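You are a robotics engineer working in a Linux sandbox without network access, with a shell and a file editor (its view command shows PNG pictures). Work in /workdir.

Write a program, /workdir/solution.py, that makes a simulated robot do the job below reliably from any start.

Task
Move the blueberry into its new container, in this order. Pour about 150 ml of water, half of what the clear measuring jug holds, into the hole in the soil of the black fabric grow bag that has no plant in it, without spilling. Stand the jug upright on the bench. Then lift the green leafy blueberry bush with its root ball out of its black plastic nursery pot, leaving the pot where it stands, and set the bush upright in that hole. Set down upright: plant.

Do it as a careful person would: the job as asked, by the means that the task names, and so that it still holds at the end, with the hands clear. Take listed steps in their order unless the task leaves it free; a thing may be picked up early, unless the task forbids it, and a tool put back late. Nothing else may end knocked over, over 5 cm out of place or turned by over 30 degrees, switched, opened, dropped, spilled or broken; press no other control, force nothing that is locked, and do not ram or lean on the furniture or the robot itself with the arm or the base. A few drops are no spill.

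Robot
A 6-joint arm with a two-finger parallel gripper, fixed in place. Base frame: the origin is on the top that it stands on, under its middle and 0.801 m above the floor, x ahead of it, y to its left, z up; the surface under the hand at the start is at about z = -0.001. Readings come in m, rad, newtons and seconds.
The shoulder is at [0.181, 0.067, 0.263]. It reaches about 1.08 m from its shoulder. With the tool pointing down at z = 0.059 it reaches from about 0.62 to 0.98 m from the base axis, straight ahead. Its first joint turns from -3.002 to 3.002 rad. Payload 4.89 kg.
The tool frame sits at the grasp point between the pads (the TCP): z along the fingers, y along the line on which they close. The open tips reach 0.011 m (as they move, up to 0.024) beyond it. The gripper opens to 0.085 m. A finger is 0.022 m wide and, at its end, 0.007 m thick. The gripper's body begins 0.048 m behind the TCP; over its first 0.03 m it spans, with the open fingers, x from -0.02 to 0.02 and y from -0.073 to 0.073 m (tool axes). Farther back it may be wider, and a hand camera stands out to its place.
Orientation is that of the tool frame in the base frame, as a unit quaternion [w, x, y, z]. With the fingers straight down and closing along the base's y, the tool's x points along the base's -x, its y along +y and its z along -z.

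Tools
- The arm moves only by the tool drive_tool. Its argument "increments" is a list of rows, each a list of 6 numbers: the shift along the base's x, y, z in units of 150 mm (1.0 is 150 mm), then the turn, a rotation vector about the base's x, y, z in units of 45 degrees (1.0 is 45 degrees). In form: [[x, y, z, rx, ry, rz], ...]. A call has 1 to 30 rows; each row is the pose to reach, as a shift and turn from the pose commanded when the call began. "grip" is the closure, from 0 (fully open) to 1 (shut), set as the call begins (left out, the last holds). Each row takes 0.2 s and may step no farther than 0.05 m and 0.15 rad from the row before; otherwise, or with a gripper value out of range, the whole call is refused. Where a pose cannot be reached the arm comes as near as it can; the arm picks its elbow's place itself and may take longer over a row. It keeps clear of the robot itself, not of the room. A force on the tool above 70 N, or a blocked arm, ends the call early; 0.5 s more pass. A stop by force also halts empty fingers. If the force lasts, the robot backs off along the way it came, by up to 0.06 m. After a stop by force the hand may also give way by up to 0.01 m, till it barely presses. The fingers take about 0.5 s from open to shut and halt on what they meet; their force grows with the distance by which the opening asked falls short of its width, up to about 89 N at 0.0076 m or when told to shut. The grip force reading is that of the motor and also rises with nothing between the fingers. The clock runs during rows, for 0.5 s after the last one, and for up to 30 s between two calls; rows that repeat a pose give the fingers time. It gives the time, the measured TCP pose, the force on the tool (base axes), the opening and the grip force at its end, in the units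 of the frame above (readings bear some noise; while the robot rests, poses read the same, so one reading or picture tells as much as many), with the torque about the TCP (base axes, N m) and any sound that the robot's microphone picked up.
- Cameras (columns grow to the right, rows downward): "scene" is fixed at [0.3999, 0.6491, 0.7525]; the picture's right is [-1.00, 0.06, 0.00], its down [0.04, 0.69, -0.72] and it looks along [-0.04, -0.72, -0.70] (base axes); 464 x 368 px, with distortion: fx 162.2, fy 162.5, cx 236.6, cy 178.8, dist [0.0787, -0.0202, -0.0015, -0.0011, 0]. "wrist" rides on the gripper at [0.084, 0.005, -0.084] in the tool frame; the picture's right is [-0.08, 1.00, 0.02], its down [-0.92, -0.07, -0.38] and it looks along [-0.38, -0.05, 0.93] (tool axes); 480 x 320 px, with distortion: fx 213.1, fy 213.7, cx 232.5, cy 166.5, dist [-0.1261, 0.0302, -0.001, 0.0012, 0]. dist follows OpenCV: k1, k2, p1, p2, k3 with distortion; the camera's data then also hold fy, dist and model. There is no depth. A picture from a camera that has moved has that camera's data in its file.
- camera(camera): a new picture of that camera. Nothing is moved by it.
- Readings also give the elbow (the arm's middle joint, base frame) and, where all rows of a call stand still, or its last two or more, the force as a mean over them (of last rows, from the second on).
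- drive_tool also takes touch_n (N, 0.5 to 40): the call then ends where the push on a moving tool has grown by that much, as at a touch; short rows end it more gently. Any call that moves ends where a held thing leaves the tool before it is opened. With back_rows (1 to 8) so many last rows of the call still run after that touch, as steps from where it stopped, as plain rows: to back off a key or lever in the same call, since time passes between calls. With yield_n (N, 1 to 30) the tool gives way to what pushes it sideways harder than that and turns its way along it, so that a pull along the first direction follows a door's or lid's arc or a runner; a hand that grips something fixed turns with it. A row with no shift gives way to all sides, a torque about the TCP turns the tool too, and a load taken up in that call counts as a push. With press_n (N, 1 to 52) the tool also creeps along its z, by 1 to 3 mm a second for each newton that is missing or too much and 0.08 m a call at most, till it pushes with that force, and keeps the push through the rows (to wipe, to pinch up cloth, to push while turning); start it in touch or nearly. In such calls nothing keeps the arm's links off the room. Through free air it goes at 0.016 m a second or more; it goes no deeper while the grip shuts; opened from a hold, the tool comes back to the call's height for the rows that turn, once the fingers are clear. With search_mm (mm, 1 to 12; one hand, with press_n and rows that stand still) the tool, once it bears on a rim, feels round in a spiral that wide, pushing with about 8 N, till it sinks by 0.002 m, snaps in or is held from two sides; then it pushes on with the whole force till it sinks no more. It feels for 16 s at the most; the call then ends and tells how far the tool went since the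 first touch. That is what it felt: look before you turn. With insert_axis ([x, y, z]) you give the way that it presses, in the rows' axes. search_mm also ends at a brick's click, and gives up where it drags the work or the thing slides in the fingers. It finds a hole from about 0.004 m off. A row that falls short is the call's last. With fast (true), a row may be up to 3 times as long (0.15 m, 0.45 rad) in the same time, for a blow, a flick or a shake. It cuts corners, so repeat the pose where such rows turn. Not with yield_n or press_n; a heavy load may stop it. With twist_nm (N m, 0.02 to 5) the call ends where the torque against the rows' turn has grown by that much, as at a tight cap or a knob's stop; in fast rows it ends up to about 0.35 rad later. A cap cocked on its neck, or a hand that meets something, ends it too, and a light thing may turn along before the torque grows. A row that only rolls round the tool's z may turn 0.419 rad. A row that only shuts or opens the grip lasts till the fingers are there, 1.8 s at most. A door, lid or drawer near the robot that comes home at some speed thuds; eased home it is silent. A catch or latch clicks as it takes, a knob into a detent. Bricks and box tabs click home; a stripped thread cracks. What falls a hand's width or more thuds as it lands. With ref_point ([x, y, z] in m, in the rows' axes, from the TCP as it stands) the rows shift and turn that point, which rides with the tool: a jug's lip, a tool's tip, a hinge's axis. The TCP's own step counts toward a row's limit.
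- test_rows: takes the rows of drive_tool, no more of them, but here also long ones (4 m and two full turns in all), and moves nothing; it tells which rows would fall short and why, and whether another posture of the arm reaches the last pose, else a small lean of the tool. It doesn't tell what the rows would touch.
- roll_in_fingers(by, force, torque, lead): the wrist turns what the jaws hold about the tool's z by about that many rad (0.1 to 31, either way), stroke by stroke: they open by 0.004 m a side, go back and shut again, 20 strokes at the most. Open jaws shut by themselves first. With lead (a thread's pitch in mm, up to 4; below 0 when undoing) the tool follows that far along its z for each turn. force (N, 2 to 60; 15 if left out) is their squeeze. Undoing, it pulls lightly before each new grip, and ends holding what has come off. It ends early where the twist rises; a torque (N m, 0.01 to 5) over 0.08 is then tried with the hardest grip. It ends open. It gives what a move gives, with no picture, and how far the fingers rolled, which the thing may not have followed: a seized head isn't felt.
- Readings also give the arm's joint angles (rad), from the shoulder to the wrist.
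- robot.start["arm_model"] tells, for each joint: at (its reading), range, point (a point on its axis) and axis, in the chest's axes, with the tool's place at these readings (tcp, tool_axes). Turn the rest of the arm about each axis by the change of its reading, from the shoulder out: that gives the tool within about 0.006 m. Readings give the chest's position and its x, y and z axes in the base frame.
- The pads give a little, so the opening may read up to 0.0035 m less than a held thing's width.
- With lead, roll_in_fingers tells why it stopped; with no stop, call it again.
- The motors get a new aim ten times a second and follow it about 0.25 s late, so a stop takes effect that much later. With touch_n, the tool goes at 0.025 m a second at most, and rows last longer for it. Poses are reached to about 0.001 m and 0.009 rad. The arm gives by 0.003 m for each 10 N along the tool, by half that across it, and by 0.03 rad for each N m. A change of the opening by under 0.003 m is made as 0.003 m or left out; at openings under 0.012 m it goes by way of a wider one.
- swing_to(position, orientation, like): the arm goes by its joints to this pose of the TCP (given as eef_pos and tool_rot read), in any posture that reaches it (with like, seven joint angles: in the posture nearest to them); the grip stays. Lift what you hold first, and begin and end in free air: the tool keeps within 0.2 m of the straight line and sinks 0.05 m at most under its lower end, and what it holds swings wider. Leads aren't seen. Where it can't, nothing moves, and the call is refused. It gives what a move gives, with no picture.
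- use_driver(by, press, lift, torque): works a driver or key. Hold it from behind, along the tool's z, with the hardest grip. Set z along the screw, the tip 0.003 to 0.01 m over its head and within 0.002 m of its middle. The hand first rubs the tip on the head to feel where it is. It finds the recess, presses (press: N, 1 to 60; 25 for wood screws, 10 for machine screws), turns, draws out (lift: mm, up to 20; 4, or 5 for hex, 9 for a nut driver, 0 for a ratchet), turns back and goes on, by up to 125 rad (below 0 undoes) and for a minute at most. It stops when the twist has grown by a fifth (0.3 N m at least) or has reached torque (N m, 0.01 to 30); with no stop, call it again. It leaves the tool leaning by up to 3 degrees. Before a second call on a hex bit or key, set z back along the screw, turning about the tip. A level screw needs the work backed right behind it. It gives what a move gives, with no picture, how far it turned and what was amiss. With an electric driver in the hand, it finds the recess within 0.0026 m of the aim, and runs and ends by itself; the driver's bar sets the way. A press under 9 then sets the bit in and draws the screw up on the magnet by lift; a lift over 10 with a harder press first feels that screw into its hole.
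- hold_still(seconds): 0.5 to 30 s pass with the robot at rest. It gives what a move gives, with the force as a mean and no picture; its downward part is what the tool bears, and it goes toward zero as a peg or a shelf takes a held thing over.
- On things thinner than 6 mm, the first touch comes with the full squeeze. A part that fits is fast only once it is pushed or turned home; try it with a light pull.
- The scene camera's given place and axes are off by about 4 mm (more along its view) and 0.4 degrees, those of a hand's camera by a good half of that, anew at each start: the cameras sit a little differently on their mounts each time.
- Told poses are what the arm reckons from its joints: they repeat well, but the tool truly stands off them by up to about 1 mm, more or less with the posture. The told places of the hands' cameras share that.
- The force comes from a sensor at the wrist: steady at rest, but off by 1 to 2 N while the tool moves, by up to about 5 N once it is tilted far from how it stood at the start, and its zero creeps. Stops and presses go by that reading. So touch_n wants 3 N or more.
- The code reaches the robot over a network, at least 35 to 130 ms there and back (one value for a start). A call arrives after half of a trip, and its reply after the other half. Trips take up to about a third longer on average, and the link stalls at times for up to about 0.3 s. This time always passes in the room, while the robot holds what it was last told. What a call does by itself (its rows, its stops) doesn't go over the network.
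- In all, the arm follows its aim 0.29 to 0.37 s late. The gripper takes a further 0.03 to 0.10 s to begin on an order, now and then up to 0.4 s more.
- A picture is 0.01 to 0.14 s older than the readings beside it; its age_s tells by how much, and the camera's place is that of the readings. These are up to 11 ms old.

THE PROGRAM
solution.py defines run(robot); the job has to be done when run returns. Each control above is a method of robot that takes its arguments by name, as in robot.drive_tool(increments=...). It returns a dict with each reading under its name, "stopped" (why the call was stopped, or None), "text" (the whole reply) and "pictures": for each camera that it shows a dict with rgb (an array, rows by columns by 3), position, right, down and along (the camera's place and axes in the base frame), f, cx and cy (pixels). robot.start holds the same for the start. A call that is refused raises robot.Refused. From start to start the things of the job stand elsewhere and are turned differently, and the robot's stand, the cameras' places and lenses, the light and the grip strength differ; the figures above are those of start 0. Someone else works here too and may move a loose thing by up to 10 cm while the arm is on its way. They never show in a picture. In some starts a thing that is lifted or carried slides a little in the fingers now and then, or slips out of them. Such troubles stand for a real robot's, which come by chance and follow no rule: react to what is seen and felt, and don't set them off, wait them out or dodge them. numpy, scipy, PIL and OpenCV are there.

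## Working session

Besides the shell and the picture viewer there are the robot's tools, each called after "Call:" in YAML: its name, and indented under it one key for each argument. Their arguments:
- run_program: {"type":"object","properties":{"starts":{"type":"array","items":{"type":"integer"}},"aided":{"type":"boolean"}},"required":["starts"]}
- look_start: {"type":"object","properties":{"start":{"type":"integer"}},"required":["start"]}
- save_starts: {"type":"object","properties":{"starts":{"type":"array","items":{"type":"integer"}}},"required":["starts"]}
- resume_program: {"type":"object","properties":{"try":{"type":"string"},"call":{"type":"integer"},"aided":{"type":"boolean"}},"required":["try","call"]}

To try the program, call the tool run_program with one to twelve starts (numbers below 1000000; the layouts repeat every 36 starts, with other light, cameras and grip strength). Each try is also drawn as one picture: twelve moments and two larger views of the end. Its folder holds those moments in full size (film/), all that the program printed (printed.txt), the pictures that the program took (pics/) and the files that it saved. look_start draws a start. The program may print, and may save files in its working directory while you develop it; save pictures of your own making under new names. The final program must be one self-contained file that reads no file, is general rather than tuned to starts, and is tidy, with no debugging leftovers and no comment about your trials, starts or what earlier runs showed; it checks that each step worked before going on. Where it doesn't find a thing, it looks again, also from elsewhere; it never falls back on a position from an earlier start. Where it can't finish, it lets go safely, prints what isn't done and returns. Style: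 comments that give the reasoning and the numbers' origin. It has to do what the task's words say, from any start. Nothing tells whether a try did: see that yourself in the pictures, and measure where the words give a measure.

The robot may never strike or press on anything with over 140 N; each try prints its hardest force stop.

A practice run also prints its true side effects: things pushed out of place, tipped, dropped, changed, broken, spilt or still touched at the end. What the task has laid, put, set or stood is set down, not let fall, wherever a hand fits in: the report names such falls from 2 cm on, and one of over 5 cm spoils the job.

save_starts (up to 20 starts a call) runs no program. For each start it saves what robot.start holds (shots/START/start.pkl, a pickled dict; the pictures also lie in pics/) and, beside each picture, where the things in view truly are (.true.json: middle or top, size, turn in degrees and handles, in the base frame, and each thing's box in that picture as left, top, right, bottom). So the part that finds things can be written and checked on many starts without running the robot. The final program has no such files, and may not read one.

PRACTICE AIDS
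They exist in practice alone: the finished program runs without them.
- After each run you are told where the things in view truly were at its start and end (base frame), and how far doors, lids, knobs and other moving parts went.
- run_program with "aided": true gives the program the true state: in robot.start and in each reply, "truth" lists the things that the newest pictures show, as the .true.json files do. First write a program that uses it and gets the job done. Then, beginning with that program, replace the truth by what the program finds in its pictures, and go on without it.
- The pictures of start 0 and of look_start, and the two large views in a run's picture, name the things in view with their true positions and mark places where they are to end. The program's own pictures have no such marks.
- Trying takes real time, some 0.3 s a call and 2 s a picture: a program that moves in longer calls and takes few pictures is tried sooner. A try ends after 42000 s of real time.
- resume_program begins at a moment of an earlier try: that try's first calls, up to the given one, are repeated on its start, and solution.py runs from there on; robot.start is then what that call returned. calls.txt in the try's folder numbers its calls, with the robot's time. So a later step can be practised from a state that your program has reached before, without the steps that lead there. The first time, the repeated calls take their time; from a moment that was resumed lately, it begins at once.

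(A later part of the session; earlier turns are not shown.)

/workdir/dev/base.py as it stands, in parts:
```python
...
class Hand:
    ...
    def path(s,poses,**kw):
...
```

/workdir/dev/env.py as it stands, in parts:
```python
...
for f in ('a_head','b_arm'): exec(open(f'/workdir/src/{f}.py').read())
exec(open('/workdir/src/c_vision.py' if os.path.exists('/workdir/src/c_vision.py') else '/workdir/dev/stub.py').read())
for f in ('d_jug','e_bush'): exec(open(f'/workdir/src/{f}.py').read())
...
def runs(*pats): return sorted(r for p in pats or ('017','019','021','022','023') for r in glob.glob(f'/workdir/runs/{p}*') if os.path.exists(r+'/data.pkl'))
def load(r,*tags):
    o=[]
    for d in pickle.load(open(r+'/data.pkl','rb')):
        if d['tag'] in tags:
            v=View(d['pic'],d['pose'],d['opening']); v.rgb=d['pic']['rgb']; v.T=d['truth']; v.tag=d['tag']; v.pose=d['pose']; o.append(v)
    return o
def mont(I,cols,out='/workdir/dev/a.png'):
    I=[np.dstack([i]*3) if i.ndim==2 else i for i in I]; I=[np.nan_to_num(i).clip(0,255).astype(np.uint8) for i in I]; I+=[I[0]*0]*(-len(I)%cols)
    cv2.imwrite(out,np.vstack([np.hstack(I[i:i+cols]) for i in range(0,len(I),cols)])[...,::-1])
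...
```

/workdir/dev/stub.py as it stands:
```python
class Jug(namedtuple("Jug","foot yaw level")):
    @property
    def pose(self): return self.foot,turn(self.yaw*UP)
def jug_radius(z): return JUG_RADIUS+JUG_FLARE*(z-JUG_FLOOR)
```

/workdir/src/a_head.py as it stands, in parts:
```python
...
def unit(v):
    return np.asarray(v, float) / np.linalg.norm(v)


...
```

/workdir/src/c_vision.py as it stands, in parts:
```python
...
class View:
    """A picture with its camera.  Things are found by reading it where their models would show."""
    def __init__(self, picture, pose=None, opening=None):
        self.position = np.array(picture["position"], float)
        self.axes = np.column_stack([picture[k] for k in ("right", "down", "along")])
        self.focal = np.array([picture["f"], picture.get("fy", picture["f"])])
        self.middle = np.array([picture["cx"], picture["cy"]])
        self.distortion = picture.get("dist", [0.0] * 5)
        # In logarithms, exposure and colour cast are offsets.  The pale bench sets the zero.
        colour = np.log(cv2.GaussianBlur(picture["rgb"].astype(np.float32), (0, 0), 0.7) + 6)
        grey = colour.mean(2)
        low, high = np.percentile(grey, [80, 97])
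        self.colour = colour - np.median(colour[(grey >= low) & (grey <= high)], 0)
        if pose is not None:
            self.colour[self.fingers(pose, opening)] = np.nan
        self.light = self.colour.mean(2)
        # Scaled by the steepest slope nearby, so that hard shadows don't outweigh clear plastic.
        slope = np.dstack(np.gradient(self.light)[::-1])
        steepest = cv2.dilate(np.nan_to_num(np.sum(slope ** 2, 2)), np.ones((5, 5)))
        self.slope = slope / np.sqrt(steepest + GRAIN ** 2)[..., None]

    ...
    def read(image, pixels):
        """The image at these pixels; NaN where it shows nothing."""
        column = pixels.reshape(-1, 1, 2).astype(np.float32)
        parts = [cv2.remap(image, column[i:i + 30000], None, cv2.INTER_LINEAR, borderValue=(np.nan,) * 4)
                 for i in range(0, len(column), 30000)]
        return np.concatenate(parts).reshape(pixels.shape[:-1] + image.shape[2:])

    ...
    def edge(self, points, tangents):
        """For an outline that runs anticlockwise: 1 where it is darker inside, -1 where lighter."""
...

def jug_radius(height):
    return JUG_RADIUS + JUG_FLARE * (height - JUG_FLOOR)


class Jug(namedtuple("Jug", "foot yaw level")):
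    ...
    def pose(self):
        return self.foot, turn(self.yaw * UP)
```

View /workdir/dev/a.png

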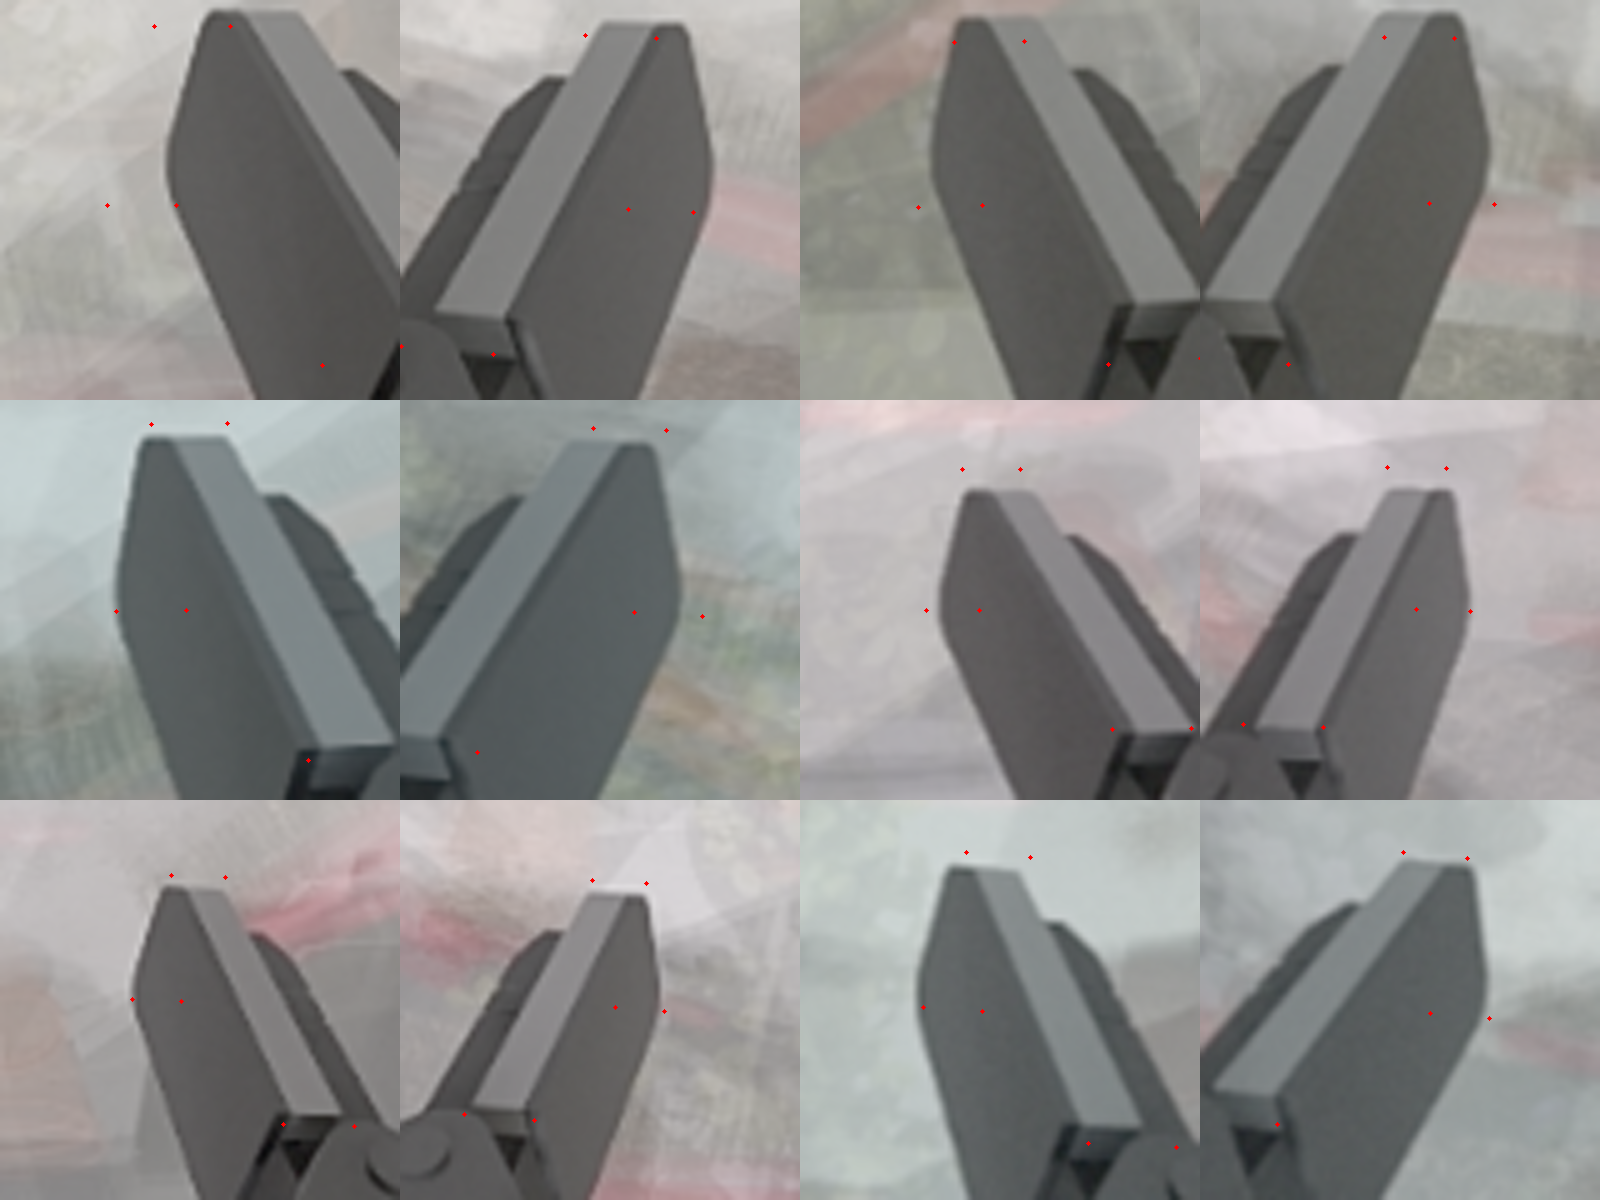

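```bash
cd /workdir && python - <<'E'
s=open('src/c_vision.py').read()
s=s.replace('''def jug_radius''','''def search(score, guess, reach, step, rounds=3):
    """(parameters, score) of the best fit: on a grid round the guess, then on finer ones."""
    best, step = np.array(guess, float), np.array(step, float) * np.ones(len(guess))
    counts = np.round(np.array(reach) / step).astype(int)
    for _ in range(rounds + 1):
        grid = best + step * np.array(list(product(*[range(-n, n + 1) for n in counts])))
        scores = score(grid)
        best, step, counts = grid[np.argmax(scores)], step / 2, np.minimum(counts, 2)
    return best, scores.max()


def camera_error(views):
    """How far the hand camera sits off its told place (tool axes), from the open fingertips."""
    # The pad's lower edge, its end, the tip's top and the finger's back, by the gripper's sizes.
    lines = np.array([[[-11, 42.5, -22], [-11, 42.5, 4]], [[-6, 42.5, 11], [8, 42.5, 11]],
                      [[10.5, 44, 10.5], [10.5, 48.5, 10.5]], [[11, 49.5, 8], [11, 49.5, 2]]]) / 1000
    lines = np.vstack([lines, lines[:, ::-1] * [1, -1, 1]])
    points = np.linspace(lines[:, 0], lines[:, 1], 5).reshape(-1, 3)
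    tangents = np.tile([unit(a - b) for a, b in lines], (5, 1))

    def score(errors):
        return np.mean([v.edge(v.pose[0] + (points - errors[:, None]) @ v.pose[1].T, tangents @ v.pose[1].T)
                        for v in views], (0, 2))

    return search(score, [0, 0, 0], 0.012, 0.001)


def jug_radius''',1)
s=s.replace('''        self.position = np.array(picture["position"], float)
''','''        self.pose, self.position = pose, np.array(picture["position"], float)
''')
open('src/c_vision.py','w').write(s)
E
cat > dev/t12.py <<'E'
exec(open('/workdir/dev/env.py').read())
E={}
for r in runs():
    V=[v for v in load(r,'start','survey') if v.pose]; t=time.time(); a=camera_error(V); t=time.time()-t; b=camera_error(load(r,'jug')[:4]); E[r]=a[0]
    print(r[-7:],(a[0]*1000).round(1),a[1].round(2),((b[0]-a[0])*1000).round(1),b[1].round(2),'%.1f'%t)
print(np.mean(list(E.values()),0)*1000,np.std(list(E.values()),0)*1000)
E
python dev/t12.py
```

```text
_start0 [ 7.8 13.  -7.4] 0.04 [-12.5  -2.   -2.8] 0.04 0.4
start10 [ -6.8 -10.   -2.1] 0.04 [19.5 -3.8  7.4] 0.05 0.4
_start3 [ -5.4 -11.1  -4.4] 0.04 [-6.5 -2.4 -8.2] 0.06 0.4
start37 [11.4 11.4 -1.2] 0.04 [-3.1  0.1 -7. ] 0.03 0.4
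start38 [  9.1   6.8 -10.8] 0.04 [-18.3   4.5   5.6] 0.04 0.4
start40 [ 12.8 -13.4  -4.5] 0.04 [-25.4   2.3  -4.5] 0.06 0.4
start41 [12.2 11.8 -5. ] 0.04 [-20.5 -19.8  -6.2] 0.03 0.4
start42 [ 8.  12.5 -7.1] 0.06 [-18.1 -24.5  -3.6] 0.04 0.4
start43 [-10.8   6.8 -11.5] 0.03 [ 18.6 -18.6   2.6] 0.05 0.4
start44 [  1.9  -7.1 -11.5] 0.03 [-12.2  -4.8   2.2] 0.03 0.4
start45 [-3.5 11.4 -3.8] 0.04 [ 2.6  1.5 -8.4] 0.02 0.4
start46 [-10.1 -11.1 -11.6] 0.05 [ 2.6 -1.1 -1.4] 0.03 0.4
start47 [ -3.5  11.  -11.5] 0.04 [ 0.4 -0.5  0.3] 0.05 0.4
start48 [  8.4   8.9 -11.4] 0.06 [3.  2.  3.1] 0.05 0.4
start49 [12.1 12.9 -7.2] 0.05 [ -8.9 -23.   -4.4] 0.05 0.4
start42 [ 11.4  12.  -10.4] 0.06 [-23.5  -2.3   0.1] 0.04 0.4
start50 [-6.4 11.  -3.4] 0.04 [ -3.  -24.2  -5. ] 0.04 0.3
start51 [  0.2  10.  -11.2] 0.03 [  1.4 -22.9  -1.8] 0.03 0.4
start52 [11.  12.5 -4. ] 0.04 [-19.9  -0.8  -5.3] 0.04 0.4
start53 [ -3.1 -11.   -7. ] 0.04 [ 2.9  1.2 -4. ] 0.03 0.4
start54 [10.2  9.9 -9.9] 0.03 [-16.1 -17.9  -0.7] 0.03 0.4
start55 [-0.2 11.1 -7.8] 0.03 [-12.2 -21.8  -2.4] 0.04 0.4
start56 [  1.5 -11.6  -4.8] 0.05 [ 5.2  1.4 -6. ] 0.05 0.4
start57 [-12.  -13.6 -12.2] 0.06 [13.8  1.1  4.5] 0.03 0.4
start58 [-11.2  12.1  -9.9] 0.04 [  2.9 -22.4  -1.6] 0.04 0.4
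start59 [-8.9 12.4 -9.9] 0.04 [ 9.1 -5.5 -2.4] 0.04 0.4
start60 [12.1 13.   0.4] 0.04 [-16.  -25.6 -11. ] 0.03 0.4
[ 1.787  4.491 -7.444] [ 8.618 10.301  3.645]
```

```bash
cd /workdir && python - <<'E'
s=open('src/c_vision.py').read()
s=s.replace("        if pose is not None:\n            self.colour[","        if opening is not None:\n            self.colour[")
s=s.replace("unit(a - b) for a, b in lines","unit(a - b) for a, b in lines")
open('src/c_vision.py','w').write(s)
s=open('dev/env.py').read()
a=s.index("def load("); b=s.index("def mont")
s=s[:a]+'''def load(r,*tags,raw=False):
    o=[]; D=pickle.load(open(r+'/data.pkl','rb'))
    if not raw:
        if not os.path.exists(r+'/err.npy'): np.save(r+'/err.npy',camera_error([v for v in load(r,'start','survey',raw=True) if v.pose])[0])
        e=np.load(r+'/err.npy')
    for d in D:
        if d['tag'] in tags:
            v=View(d['pic'],d['pose'],None if raw or d['pose'] is None else d['opening']); v.rgb=d['pic']['rgb']; v.T=d['truth']; v.tag=d['tag']; o.append(v)
            if not raw and v.pose: v.position+=v.pose[1]@e
    return o
'''+s[b:]
open('dev/env.py','w').write(s)
E
sed -i "s/load(r,'start','survey')/load(r,'start','survey',raw=True)/; s/load(r,'jug')/load(r,'jug',raw=True)/" dev/t12.py; python dev/t12.py
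```

```text
_start0 [  3.6  -1.8 -10.8] 0.35 [ 0.5  5.1 -0.4] 0.32 0.5
start10 [ 4.2 -3.3 -3.3] 0.38 [-3.9  2.8  5.8] 0.45 0.5
_start3 [-0.8 -4.8 -5.6] 0.44 [3.5 2.8 4.4] 0.31 0.5
start37 [ 2.9  3.1 -2. ] 0.3 [-0.4 -5.1  0.1] 0.39 0.5
start38 [-1.8  1.9 -2. ] 0.42 [ 4.  -2.1 -5. ] 0.47 0.5
start40 [ 3.9  0.4 -3.1] 0.35 [-3.2  2.1  4.4] 0.29 0.4
start41 [2.1 2.  0.8] 0.32 [-3.5 -1.8  4.5] 0.32 0.4
start42 [ 0.5 -2.8 -6.1] 0.39 [-3.4  2.6  4.8] 0.34 0.5
start43 [-1.2  0.8  0.5] 0.41 [-0.4  0.2  0. ] 0.43 0.5
start44 [-0.1 -1.8 -3.4] 0.31 [-4.6 -2.3  4.5] 0.3 0.5
start45 [0.4 0.  2.6] 0.43 [0.1 0.1 0.1] 0.4 0.5
start46 [ 2.5 -0.2 -7.2] 0.4 [-3.8  2.5  5.4] 0.41 0.5
start47 [-0.8  0.   1.8] 0.33 [-0.8 -0.1 -0.6] 0.32 0.5
start48 [ 2.9  2.1 -7.9] 0.33 [-4.1 -2.8  5.5] 0.38 0.5
start49 [ 0.4 -1.1  4.2] 0.34 [-0.2 -0.2  0.1] 0.38 0.5
start42 [ 0.4 -2.6 -6. ] 0.39 [ 0.5  4.9 -0.4] 0.35 0.5
start50 [-0.5  1.1  1. ] 0.25 [ 3.8 -2.3 -5. ] 0.39 0.5
start51 [-3.3 -0.6 -0.4] 0.42 [0.1 0.  0.1] 0.37 0.5
start52 [0.5 0.1 1.8] 0.41 [ 4.  -2.3 -4.9] 0.33 0.5
start53 [ 8.9 -1.1  0.6] 0.24 [-8.1  0.6  0.7] 0.35 0.5
start54 [-2.5  1.1 -1.2] 0.37 [0.1 0.2 0.5] 0.36 0.5
start55 [-4.8  0.8  3.8] 0.34 [0.1 0.  0.3] 0.41 0.4
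start56 [-1.5 -2.5 -0.9] 0.37 [ 3.6 -2.5 -4.9] 0.41 0.5
start57 [ 1.4  0.4 -0.4] 0.4 [0.3 0.1 0.1] 0.36 0.5
start58 [ 2.4  0.1 -1. ] 0.38 [-0.1 -0.1  0.2] 0.39 0.5
start59 [ 2.4 -5.8 -3.8] 0.39 [-3.5  2.6  4.6] 0.31 0.5
start60 [ 5.4 -1.2 -6.2] 0.28 [-3.6  2.1  4.4] 0.43 0.5
[ 1.019 -0.579 -2.009] [2.821 2.057 3.702]
```

```bash
cd /workdir && ls && ls src dev runs && cat src/a_head.py src/c_vision.py
```

```text
dev
pics
runs
shots
solution.py
src
start0
dev:
a.png
aided.py
b.png
base.py
env.py
ex1.py
ex10.py
ex11.py
ex12.py
ex13.py
ex14.py
ex15.py
ex2.py
ex3.py
ex4.py
ex5.py
ex6.py
ex7.py
ex8.py
ex9.py
fake.py
grips.py
kin.py
lg.sh
lst.py
lst2.py
m_scene0.png
m_scene1.png
m_scene2.png
m_wrist0.png
m_wrist1.png
m_wrist2.png
mk.sh
mont.py
pio.py
plan.py
show.py
stub.py
t1.py
t10.py
t11.py
t12.py
t2.py
t3.py
t4.py
t5.py
t6.py
t7.py
t8.py
t9.py
tile.py

runs:
002_start1
004_start0
005_start0
006_start0
006_start11
006_start16
006_start3
006_start31
006_start32
007_start29
008_start0
008_start11
008_start16
008_start3
008_start31
008_start32
009_start0
009_start12
009_start13
009_start16
009_start24
009_start3
009_start31
009_start6
010_start0
010_start12
010_start16
010_start3
010_start31
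010_start6
011_start0
011_start12
011_start31
011_start32
012_start0
012_start1
012_start12
012_start16
012_start19
012_start22
012_start24
012_start26
012_start28
012_start31
013_start0
013_start1
013_start2
013_start26
013_start28
013_start7
014_start0
014_start2
014_start31
014_start32
014_start7
015_start0
015_start2
015_start7
016_start0
016_start2
017_start0
017_start10
017_start3
018_start0
019_start37
019_start38
019_start40
019_start41
019_start42
019_start43
019_start44
019_start45
019_start46
019_start47
019_start48
019_start49
020_start42
021_start42
021_start50
021_start51
021_start52
021_start53
021_start54
021_start55
021_start56
021_start57
021_start58
021_start59
021_start60

src:
a_head.py
b_arm.py
c_vision.py
d_jug.py
e_bush.py
"""Water the planting hole from the jug, then move the blueberry from its pot into the hole.

The jug is wider than the gripper and its smooth handle swivels between flat pads, so it
is pinched by its wall.  The amount poured is set by the tilt and checked on the water level.
The root ball is wider than the gripper too, and leaves hide the crown, so the bush is
lifted by a bare cane near its middle.

Units are metres, radians, newtons and millilitres.  A pose is (position, rotation matrix)
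in the base frame.
"""
from collections import namedtuple
from itertools import product, takewhile

import cv2
import numpy as np
from scipy import ndimage
from scipy.optimize import brentq
from scipy.spatial.transform import Rotation

UP = np.array([0.0, 0.0, 1.0])

# The things' shapes, measured in calibrated pictures; heights count from the bench.
# Jug frame: origin under the middle of the bottom, x towards the handle, z up.
JUG_HEIGHT = 0.145
JUG_FLOOR = 0.003                       # thickness of the bottom
JUG_RADIUS = 0.0445                     # inside, at the bottom
JUG_FLARE = 0.09                        # the radius grows by this much per unit of height
JUG_REACH = 0.10                        # out to the handle's back
JUG_LIP = np.array([-0.076, 0.0, 0.143])
BAG_RADIUS, BAG_HEIGHT = 0.175, 0.246   # the wavy rim at its widest and highest
SOIL_RADIUS, SOIL_HEIGHT = 0.152, 0.154
HOLE_RADIUS, HOLE_FLOOR = 0.11, 0.041
POT_FOOT, POT_RADIUS, POT_HEIGHT = 0.085, 0.111, 0.186
BALL_FOOT = 0.08                        # radius of the root ball's underside
BUSH_RADIUS, BUSH_HEIGHT = 0.15, 0.52
BUSH_MASS_HEIGHT = 0.127                # the centre of mass, from the angle at which it hangs
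LOW_CLUTTER, TALL_CLUTTER = 0.09, 0.36  # hand tools and small pots; bottles and sacks


class GiveUp(Exception):
    """The job cannot go on; the text says why."""


class Slipped(Exception):
    """What the fingers held is no longer between them."""


# ---------------------------------------------------------------- geometry

def unit(v):
    return np.asarray(v, float) / np.linalg.norm(v)


def flat(v):
    return np.asarray(v, float) * [1, 1, 0]


def apart(a, b):
    """Horizontal distance."""
    return np.linalg.norm(flat(a - b), axis=-1)


def heading(angle):
    return np.stack([np.cos(angle), np.sin(angle), np.zeros_like(angle, float)], -1)


def bearing(v):
    return np.arctan2(v[1], v[0])


def wrap(angle):
    return (angle + np.pi) % (2 * np.pi) - np.pi


def turn(vector):
    return Rotation.from_rotvec(vector).as_matrix()


def turn_between(a, b):
    return Rotation.from_matrix(b @ a.T).as_rotvec()


def pointing(azimuth, pitch):
    """Tool axes with the fingers along azimuth, pitched down, and the camera on top."""
    z = heading(azimuth) * np.cos(pitch) - UP * np.sin(pitch)
    x = heading(azimuth) * np.sin(pitch) + UP * np.cos(pitch)
    return np.column_stack([x, np.cross(z, x), z])


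def compose(a, b):
    return a[0] + a[1] @ b[0], a[1] @ b[1]


def inverse(pose):
    return -pose[1].T @ pose[0], pose[1].T


def shifted(pose, by):
    return pose[0] + by, pose[1]


def subdivide(poses, step=0.03, swing=0.12):
    """The same way with no step longer than step and no turn wider than swing."""
    out = [poses[0]]
    for a, b in zip(poses, poses[1:]):
        shift, spin = b[0] - a[0], turn_between(a[1], b[1])
        n = int(np.ceil(max(np.linalg.norm(shift) / step, np.linalg.norm(spin) / swing, 1)))
        out += [(a[0] + shift * k / n, turn(spin * k / n) @ a[1]) for k in range(1, n + 1)]
    return out


# ---------------------------------------------------------------- pictures

GRAIN = 0.015       # slope of log brightness per pixel that noise and the bench's speckle reach


class View:
    """A picture with its camera.  Things are found by reading it where their models would show."""

    def __init__(self, picture, pose=None, opening=None):
        self.pose, self.position = pose, np.array(picture["position"], float)
        self.axes = np.column_stack([picture[k] for k in ("right", "down", "along")])
        self.focal = np.array([picture["f"], picture.get("fy", picture["f"])])
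        self.middle = np.array([picture["cx"], picture["cy"]])
        self.distortion = picture.get("dist", [0.0] * 5)
        # In logarithms, exposure and colour cast are offsets.  The pale bench sets the zero.
        colour = np.log(cv2.GaussianBlur(picture["rgb"].astype(np.float32), (0, 0), 0.7) + 6)
        grey = colour.mean(2)
        low, high = np.percentile(grey, [80, 97])
        self.colour = colour - np.median(colour[(grey >= low) & (grey <= high)], 0)
        if opening is not None:
            self.colour[self.fingers(pose, opening)] = np.nan
        self.light = self.colour.mean(2)
        # Scaled by the steepest slope nearby, so that hard shadows don't outweigh clear plastic.
        slope = np.dstack(np.gradient(self.light)[::-1])
        steepest = cv2.dilate(np.nan_to_num(np.sum(slope ** 2, 2)), np.ones((5, 5)))
        self.slope = slope / np.sqrt(steepest + GRAIN ** 2)[..., None]

    def fingers(self, pose, opening):
        """Where the gripper hides the view."""
        mask = np.zeros(self.colour.shape[:2], np.uint8)
        half = opening / 2
        finger = [(half, 0.026), (half + 0.011, 0.026), (half - 0.006, -0.03), (half + 0.038, -0.02)]
        link = [(half - 0.006, -0.02), (half + 0.038, -0.015), (0.08, -0.06), (0.0, -0.06)]
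        for part, side in product((finger, link, [(0, -0.044), (0.08, -0.044), (0, -0.08), (0.08, -0.08)]), (1, -1)):
            corners = pose[0] + [[x, side * y, z] for y, z in part for x in (-0.014, 0.02)] @ pose[1].T
            cv2.fillConvexPoly(mask, cv2.convexHull(self.project(corners, 9.0).astype(np.int32)), 1)
        return cv2.dilate(mask, np.ones((5, 5))) > 0

    def project(self, points, widest=2.0):
        """Pixels; far outside the picture for what lies behind or beyond the lens model's range."""
        x, y, z = np.moveaxis((points - self.position) @ self.axes, -1, 0)
        x, y = x / np.maximum(z, 1e-3), y / np.maximum(z, 1e-3)
        k1, k2, p1, p2, k3 = self.distortion
        r2 = np.minimum(x * x + y * y, 4.0)
        gain = 1 + r2 * (k1 + r2 * (k2 + r2 * k3))
        bent = np.stack([x * gain + 2 * p1 * x * y + p2 * (r2 + 2 * x * x),
                         y * gain + 2 * p2 * x * y + p1 * (r2 + 2 * y * y)], -1)
        return np.where((np.hypot(x, y) < widest)[..., None], bent * self.focal + self.middle, -1e4)

    @staticmethod
    def read(image, pixels):
        """The image at these pixels; NaN where it shows nothing."""
        column = pixels.reshape(-1, 1, 2).astype(np.float32)
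        parts = [cv2.remap(image, column[i:i + 30000], None, cv2.INTER_LINEAR, borderValue=(np.nan,) * 4)
                 for i in range(0, len(column), 30000)]
        return np.concatenate(parts).reshape(pixels.shape[:-1] + image.shape[2:])

    def at(self, image, points):
        return self.read(image, self.project(points))

    def edge(self, points, tangents):
        """For an outline that runs anticlockwise: 1 where it is darker inside, -1 where lighter."""
        pixels = self.project(points)
        along = self.project(points + 1e-3 * tangents) - pixels
        along /= np.linalg.norm(along, axis=-1, keepdims=True) + 1e-9
        slope = np.nan_to_num(self.read(self.slope, pixels))
        across = slope[..., 1] * along[..., 0] - slope[..., 0] * along[..., 1]
        return across ** 5 / (np.sum(slope ** 2, -1) + 1e-6) ** 1.5     # drops fast with the angle


def search(score, guess, reach, step, rounds=3):
    """(parameters, score) of the best fit: on a grid round the guess, then on finer ones."""
    best, step = np.array(guess, float), np.array(step, float) * np.ones(len(guess))
    counts = np.round(np.array(reach) / step).astype(int)
    for _ in range(rounds + 1):
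        grid = best + step * np.array(list(product(*[range(-n, n + 1) for n in counts])))
        scores = score(grid)
        best, step, counts = grid[np.argmax(scores)], step / 2, np.minimum(counts, 2)
    return best, scores.max()


def camera_error(views):
    """How far the hand camera sits off its told place (tool axes), from the open fingertips."""
    # The pad's lower edge, its end, the tip's top and the finger's back, by the gripper's sizes.
    lines = np.array([[[-11, 42.5, -22], [-11, 42.5, 4]], [[-6, 42.5, 11], [8, 42.5, 11]],
                      [[10.5, 44, 10.5], [10.5, 48.5, 10.5]], [[11, 49.5, 8], [11, 49.5, 2]]]) / 1000
    lines = np.vstack([lines, lines[:, ::-1] * [1, -1, 1]])
    points = np.linspace(lines[:, 0], lines[:, 1], 5).reshape(-1, 3)
    tangents = np.tile([unit(a - b) for a, b in lines], (5, 1))

    def score(errors):
        return np.mean([v.edge(v.pose[0] + (points - errors[:, None]) @ v.pose[1].T, tangents @ v.pose[1].T)
                        for v in views], (0, 2))

    return search(score, [0, 0, 0], 0.012, 0.001)


def jug_radius(height):
    return JUG_RADIUS + JUG_FLARE * (height - JUG_FLOOR)


class Jug(namedtuple("Jug", "foot yaw level")):
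    @property
    def pose(self):
        return self.foot, turn(self.yaw * UP)
```

```bash
cd /workdir && cat src/b_arm.py
```

```text
# ---------------------------------------------------------------- the arm and the room

JOINTS = [0, 1, 3, 4, 5, 6]     # the third of the seven readings is a dummy
WRIST_UNDER, WRIST_OVER = 1, -1  # sign of the fifth joint: where the wrist lies behind a level tool
MAST = np.array([-0.073, -0.133, 0.0])  # the post on the robot's own base plate


class Arm:
    """Closed-form kinematics: three parallel middle joints and an offset wrist."""

    def __init__(self, start):
        model = start["arm_model"]
        point, axis = np.array(model["point"])[JOINTS], np.array(model["axis"])[JOINTS]
        self.low, self.high = np.array(model["range"])[JOINTS].T
        self.root = point[0] + start["chest position"]
        self.upper = np.linalg.norm(np.cross(point[2] - point[1], axis[1]))
        self.fore = np.linalg.norm(np.cross(point[3] - point[2], axis[1]))
        self.side = (point[4] - point[0]) @ axis[1]
        self.wrist = abs((point[5] - point[4]) @ axis[4])
        self.tool = (np.array(model["tcp"]) - point[4]) @ axis[5]

    def chain(self, q):
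        """The tool's pose, and the arm's left, elbow, forearm end and wrist centre."""
        out, left = heading(q[0]), heading(q[0] + np.pi / 2)

        def along(angle):
            return out * np.sin(angle) + UP * np.cos(angle)

        elbow = self.root + self.upper * along(q[1])
        end = elbow + self.fore * along(q[1] + q[2])
        bend = q[1] + q[2] - q[3]
        fifth = along(bend + np.pi / 2)
        centre = end + self.side * left + self.wrist * fifth
        z = left * np.cos(q[4]) - along(bend) * np.sin(q[4])
        x = -fifth * np.cos(q[5]) - np.cross(z, fifth) * np.sin(q[5])
        pose = centre + self.tool * z, np.column_stack([x, np.cross(z, x), z])
        return pose, (left, elbow, end, centre)

    def solve(self, pose, wrist):
        """Joint angles with the elbow up, or None."""
        x, _, z = pose[1].T
        centre = pose[0] - self.tool * z - self.root
        radius = np.hypot(*centre[:2])
        if radius < self.side + 0.01:
            return None
        first = bearing(centre) - np.arcsin(self.side / radius)
        out, left = heading(first), heading(first + np.pi / 2)
        bend = np.arctan2(-wrist * (z @ out), -wrist * z[2])
        fifth = out * np.cos(bend) - UP * np.sin(bend)
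        end = centre - self.wrist * fifth
        a, b = self.upper, self.fore
        cosine = ((end @ out) ** 2 + end[2] ** 2 - a * a - b * b) / (2 * a * b)
        if abs(cosine) > 1:
            return None
        third = np.arccos(cosine)
        second = np.arctan2(end @ out, end[2]) - np.arctan2(b * np.sin(third), a + b * cosine)
        fourth = (second + third - bend - self.low[3]) % (2 * np.pi) + self.low[3]
        q = np.array([first, second, third, fourth, wrist * np.arccos(np.clip(z @ left, -1, 1)),
                      np.arctan2(-x @ np.cross(z, fifth), -x @ fifth)])
        return q if np.all((q > self.low) & (q < self.high)) else None

    def balls(self, q):
        """Spheres (x, y, z, radius) round the upper arm, and round all beyond the elbow."""
        (tcp, axes), (left, elbow, end, centre) = self.chain(q)
        z = axes[:, 2]

        def row(a, b, radius, n):
            return np.column_stack([np.linspace(a, b, n), np.full(n, radius)])

        offset = self.side * left
        return row(self.root + offset, elbow + offset, 0.06, 8), np.vstack([
            row(elbow, end, 0.045, 8), row(end + offset, centre, 0.045, 3),
            row(centre - 0.02 * z, tcp - 0.07 * z, 0.045, 6), row(tcp, tcp, 0.025, 1),
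            row(tcp + axes @ [0.084, 0, -0.09], tcp + axes @ [-0.05, 0, -0.12], 0.035, 2)])

    def ease(self, q):
        """How far (0.2 m per radian) from joint ends, a straight elbow and a locked wrist.

        The fifth joint folds the hand back against the arm, sooner with the wrist turned inwards."""
        folded = 2.6 if np.cos(q[3]) > 0 else 2.4
        return 0.2 * min((q - self.low).min() + 0.1, (self.high - q).min() + 0.1,
                         q[2] - 0.1, abs(q[4]) - 0.15, folded - abs(q[4]))


class Room:
    """What the arm has to keep clear of."""

    def __init__(self):
        self.bench = 0.0        # the robot stands on the bench; refined once the jug is seen
        self.things = {}        # name: (foot, radius, height) of an upright cylinder
        self.back = None        # (point, normal) of the line behind which tall things may stand

    def place(self, name):
        return flat(self.things[name][0]) + self.bench * UP

    def gap(self, balls, ignore=()):
        centre, radius = balls[:, :3], balls[:, 3]
        height = centre[:, 2] - self.bench
        gaps = [height - LOW_CLUTTER + 0.05 * (radius < 0.03)]   # the fingers may go lower
        if self.back is not None:
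            gaps.append(np.maximum((centre - self.back[0]) @ self.back[1], height - TALL_CLUTTER))
        for name, (foot, size, top) in self.things.items():
            if name not in ignore:
                beside, above = apart(centre, foot) - size, height - top
                gaps.append(np.where((beside > 0) & (above > 0), np.hypot(beside, above),
                                     np.maximum(beside, above)))
        return (np.min(gaps, 0) - radius).min()


class Hand:
    """Moves the tool and keeps track of its commanded pose."""

    def __init__(self, robot, room):
        self.robot, self.room, self.arm = robot, room, Arm(robot.start)
        self.reading = robot.start
        self.pose = self.measured()
        self.holding = False
        self.strongest = 0.0    # the hardest squeeze read so far; grippers differ
        camera = robot.start["pictures"]["wrist"]
        self.eye = self.pose[1].T @ (camera["position"] - self.pose[0])
        self.squint = np.arcsin(-self.pose[1][:, 0] @ camera["along"])

    def measured(self):
        w, x, y, z = self.reading["tool_rot"]
        return np.array(self.reading["eef_pos"], float), Rotation.from_quat([x, y, z, w]).as_matrix()

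    @property
    def joints(self):
        return np.array(self.reading["joint angles"])[JOINTS]

    @property
    def wrist(self):
        return WRIST_UNDER if self.joints[4] > 0 else WRIST_OVER

    @property
    def opening(self):
        return self.reading["finger_gap"]

    @property
    def squeeze(self):
        return self.reading["gripper_force"]

    def joint_margin(self, q, ignore=()):
        upper, rest = self.arm.balls(q)
        between = np.linalg.norm(upper[:, None, :3] - rest[None, 10:, :3], axis=2)
        mast = min(apart(upper[:, :3], MAST).min() - 0.09, apart(rest[:, :3], MAST).min() - 0.055)
        return min(self.room.gap(rest, ignore), (between - rest[10:, 3]).min() - 0.06, mast)

    def margin(self, poses, wrist, ignore=()):
        """The least room to spare along a way; below zero if it cannot be followed."""
        least, before = 1.0, None
        for pose in subdivide(poses, 0.04, 0.2):
            q = self.arm.solve(pose, wrist)
            if q is None or (before is not None and np.abs(q - before).max() > 1.0):
                return -1.0
            least, before = min(least, self.arm.ease(q), self.joint_margin(q, ignore)), q
            if least < 0:
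                break
        return least

    def follow(self, poses, speed=0.2, spin=0.6, touch=None):
        """Go through the poses.  False if a touch or a block ended the move early."""
        options = {} if touch is None else {"touch_n": float(touch)}
        todo, stops = list(poses), 0
        while todo:
            todo = subdivide([self.pose] + todo, 0.2 * speed, 0.2 * spin)[1:]     # 0.2 s a row
            part = todo[:20]        # twenty rows turn by less than half a turn
            rows = [[*((p - self.pose[0]) / 0.15), *(turn_between(self.pose[1], r) / (np.pi / 4))]
                    for p, r in part]
            self.reading = self.robot.drive_tool(increments=np.array(rows).tolist(), **options)
            stopped, now = self.reading["stopped"], self.measured()
            short = np.linalg.norm(now[0] - part[-1][0]) > 0.03
            astray = stopped or short or "out of reach" in self.reading["text"]
            self.pose = now if astray else part[-1]
            self.check_hold()
            if not stopped and not short:
                todo = todo[len(part):]
            elif stopped and "left the tool" in stopped and stops < 6:
                # Also told when leaves brush off the fingers or the load merely shifts.
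                stops += 1
                off = [np.linalg.norm(p - now[0]) + 0.1 * np.linalg.norm(r - now[1]) for p, r in part]
                todo = todo[int(np.argmin(off)):]
            else:
                return False
        return True

    def move(self, poses, **how):
        if not self.follow(poses, **how):
            raise GiveUp("the arm was stopped on its way")

    def check_hold(self):
        if self.holding and (self.opening < 0.001 or self.squeeze < 3):     # wall and canes are 3 mm thick
            self.holding = False
            raise Slipped

    def grip(self, opening):
        closure = float(np.clip(1 - opening / 0.085, 0, 1))
        self.reading = self.robot.drive_tool(increments=[[0.0] * 6] * 2, grip=closure)
        self.strongest = max(self.strongest, self.squeeze)

    def release(self, opening):
        self.holding = False
        self.grip(max(opening, self.opening + 0.015 * (self.squeeze > 3)))

    def upward_force(self, seconds=1.0):
        self.reading = self.robot.hold_still(seconds=seconds)
        self.check_hold()
        return self.reading.get("mean force", self.reading["wrist_force"])[2]

    def route(self, goal):
        """Joint angles, closely spaced, of a clear way to goal with the arm drawn up; or None."""
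        def raised(q, share):
            return q + share * np.array([0, -q[1], 1.15 - q[2], 1.15 - q[1] - q[2], 0, 0])

        here = self.joints
        wanted = min(0.04, self.joint_margin(here), self.joint_margin(goal)) - 0.01
        turning_over = here[4] * goal[4] < 0        # best done high above everything
        for share in (1.0, 0.7, 0.4) if turning_over else (0.0, 0.3, 0.6, 1.0):
            stops = [here, raised(here, share), raised(goal, share), goal]
            stops[1:3] = np.clip(stops[1:3], self.arm.low + 0.05, self.arm.high - 0.05)
            way = np.vstack([np.linspace(a, b, int(np.abs(b - a).max() / 0.1) + 2)[1:]
                             for a, b in zip(stops, stops[1:])])
            if all(self.joint_margin(q) > wanted for q in way):
                return way
        return None

    def turn_wrist_over(self, q):
        """Rows cannot pass the straight wrist, so swing across it by the joints, as briefly as may be."""
        position, axes = self.arm.chain(q)[0]
        x, y, z, w = Rotation.from_matrix(axes).as_quat().tolist()
        self.reading = self.robot.swing_to(position=position.tolist(), orientation=[w, x, y, z],
                                           like=np.insert(q, 2, 0.0).tolist())
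        self.pose = self.measured()
        if self.joints[4] * q[4] < 0:
            raise GiveUp("the wrist could not be turned over")

    def travel(self, pose, wrist):
        """Take the empty hand to pose.  False, with nothing moved, if there is no clear way."""
        for lift in (0.0, 0.05, 0.15) if wrist == self.wrist else ():
            way = [self.pose, shifted(self.pose, lift * UP), shifted(pose, lift * UP), pose]
            if self.margin(way, wrist) > 0.02:
                self.move(way[1:], speed=0.24, spin=0.72)
                return True
        goal = self.arm.solve(pose, wrist)
        way = None if goal is None else self.route(goal)
        if way is None:
            return False
        if wrist != self.wrist:
            before, way = way[way[:, 4] * wrist < -0.22], way[way[:, 4] * wrist > 0.22]
            self.move([self.arm.chain(q)[0] for q in before], speed=0.24, spin=0.72)
            self.turn_wrist_over(way[0])
        self.move([self.arm.chain(q)[0] for q in way[:-1]] + [pose], speed=0.24, spin=0.72)
        return True

    def camera_pose(self, target, azimuth, pitch, distance, wrist):
        """The tool pose that shows target a little off the picture's middle, clear of the fingers."""
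        axes = pointing(azimuth, pitch + wrist * (self.squint - 0.12))
        if wrist == WRIST_UNDER:        # upside down, or the last joint would be at its end
            axes = axes @ turn(np.pi * UP)
        return target - distance * pointing(azimuth, pitch)[:, 2] - axes @ self.eye, axes

    def look(self):
        # The arm trails its aim and a picture may be 0.14 s old: let it come to rest first.
        self.reading = self.robot.hold_still(seconds=0.5)
        picture = self.robot.camera(camera="wrist")["pictures"]["wrist"]
        return View(picture, self.measured(), self.opening)

    def look_at(self, target, sights, wrist):
        """A picture for each sight: (azimuth from the arm's bearing, pitch, distance).

        Where the arm cannot stand so, it takes the nearest sight that it can, if any."""
        nudges = sorted(product(np.arange(-0.6, 0.7, 0.1), np.arange(-0.4, 0.3, 0.08)),
                        key=np.linalg.norm)
        views, outward = [], bearing(target - self.arm.root)
        for azimuth, pitch, distance in sights:
            for aside, steeper in nudges:
                pose = self.camera_pose(target, outward + azimuth + aside, pitch + steeper, distance, wrist)
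                if self.margin([pose], wrist) > 0.025 and self.travel(pose, wrist):
                    views.append(self.look())
                    break
        return views
```

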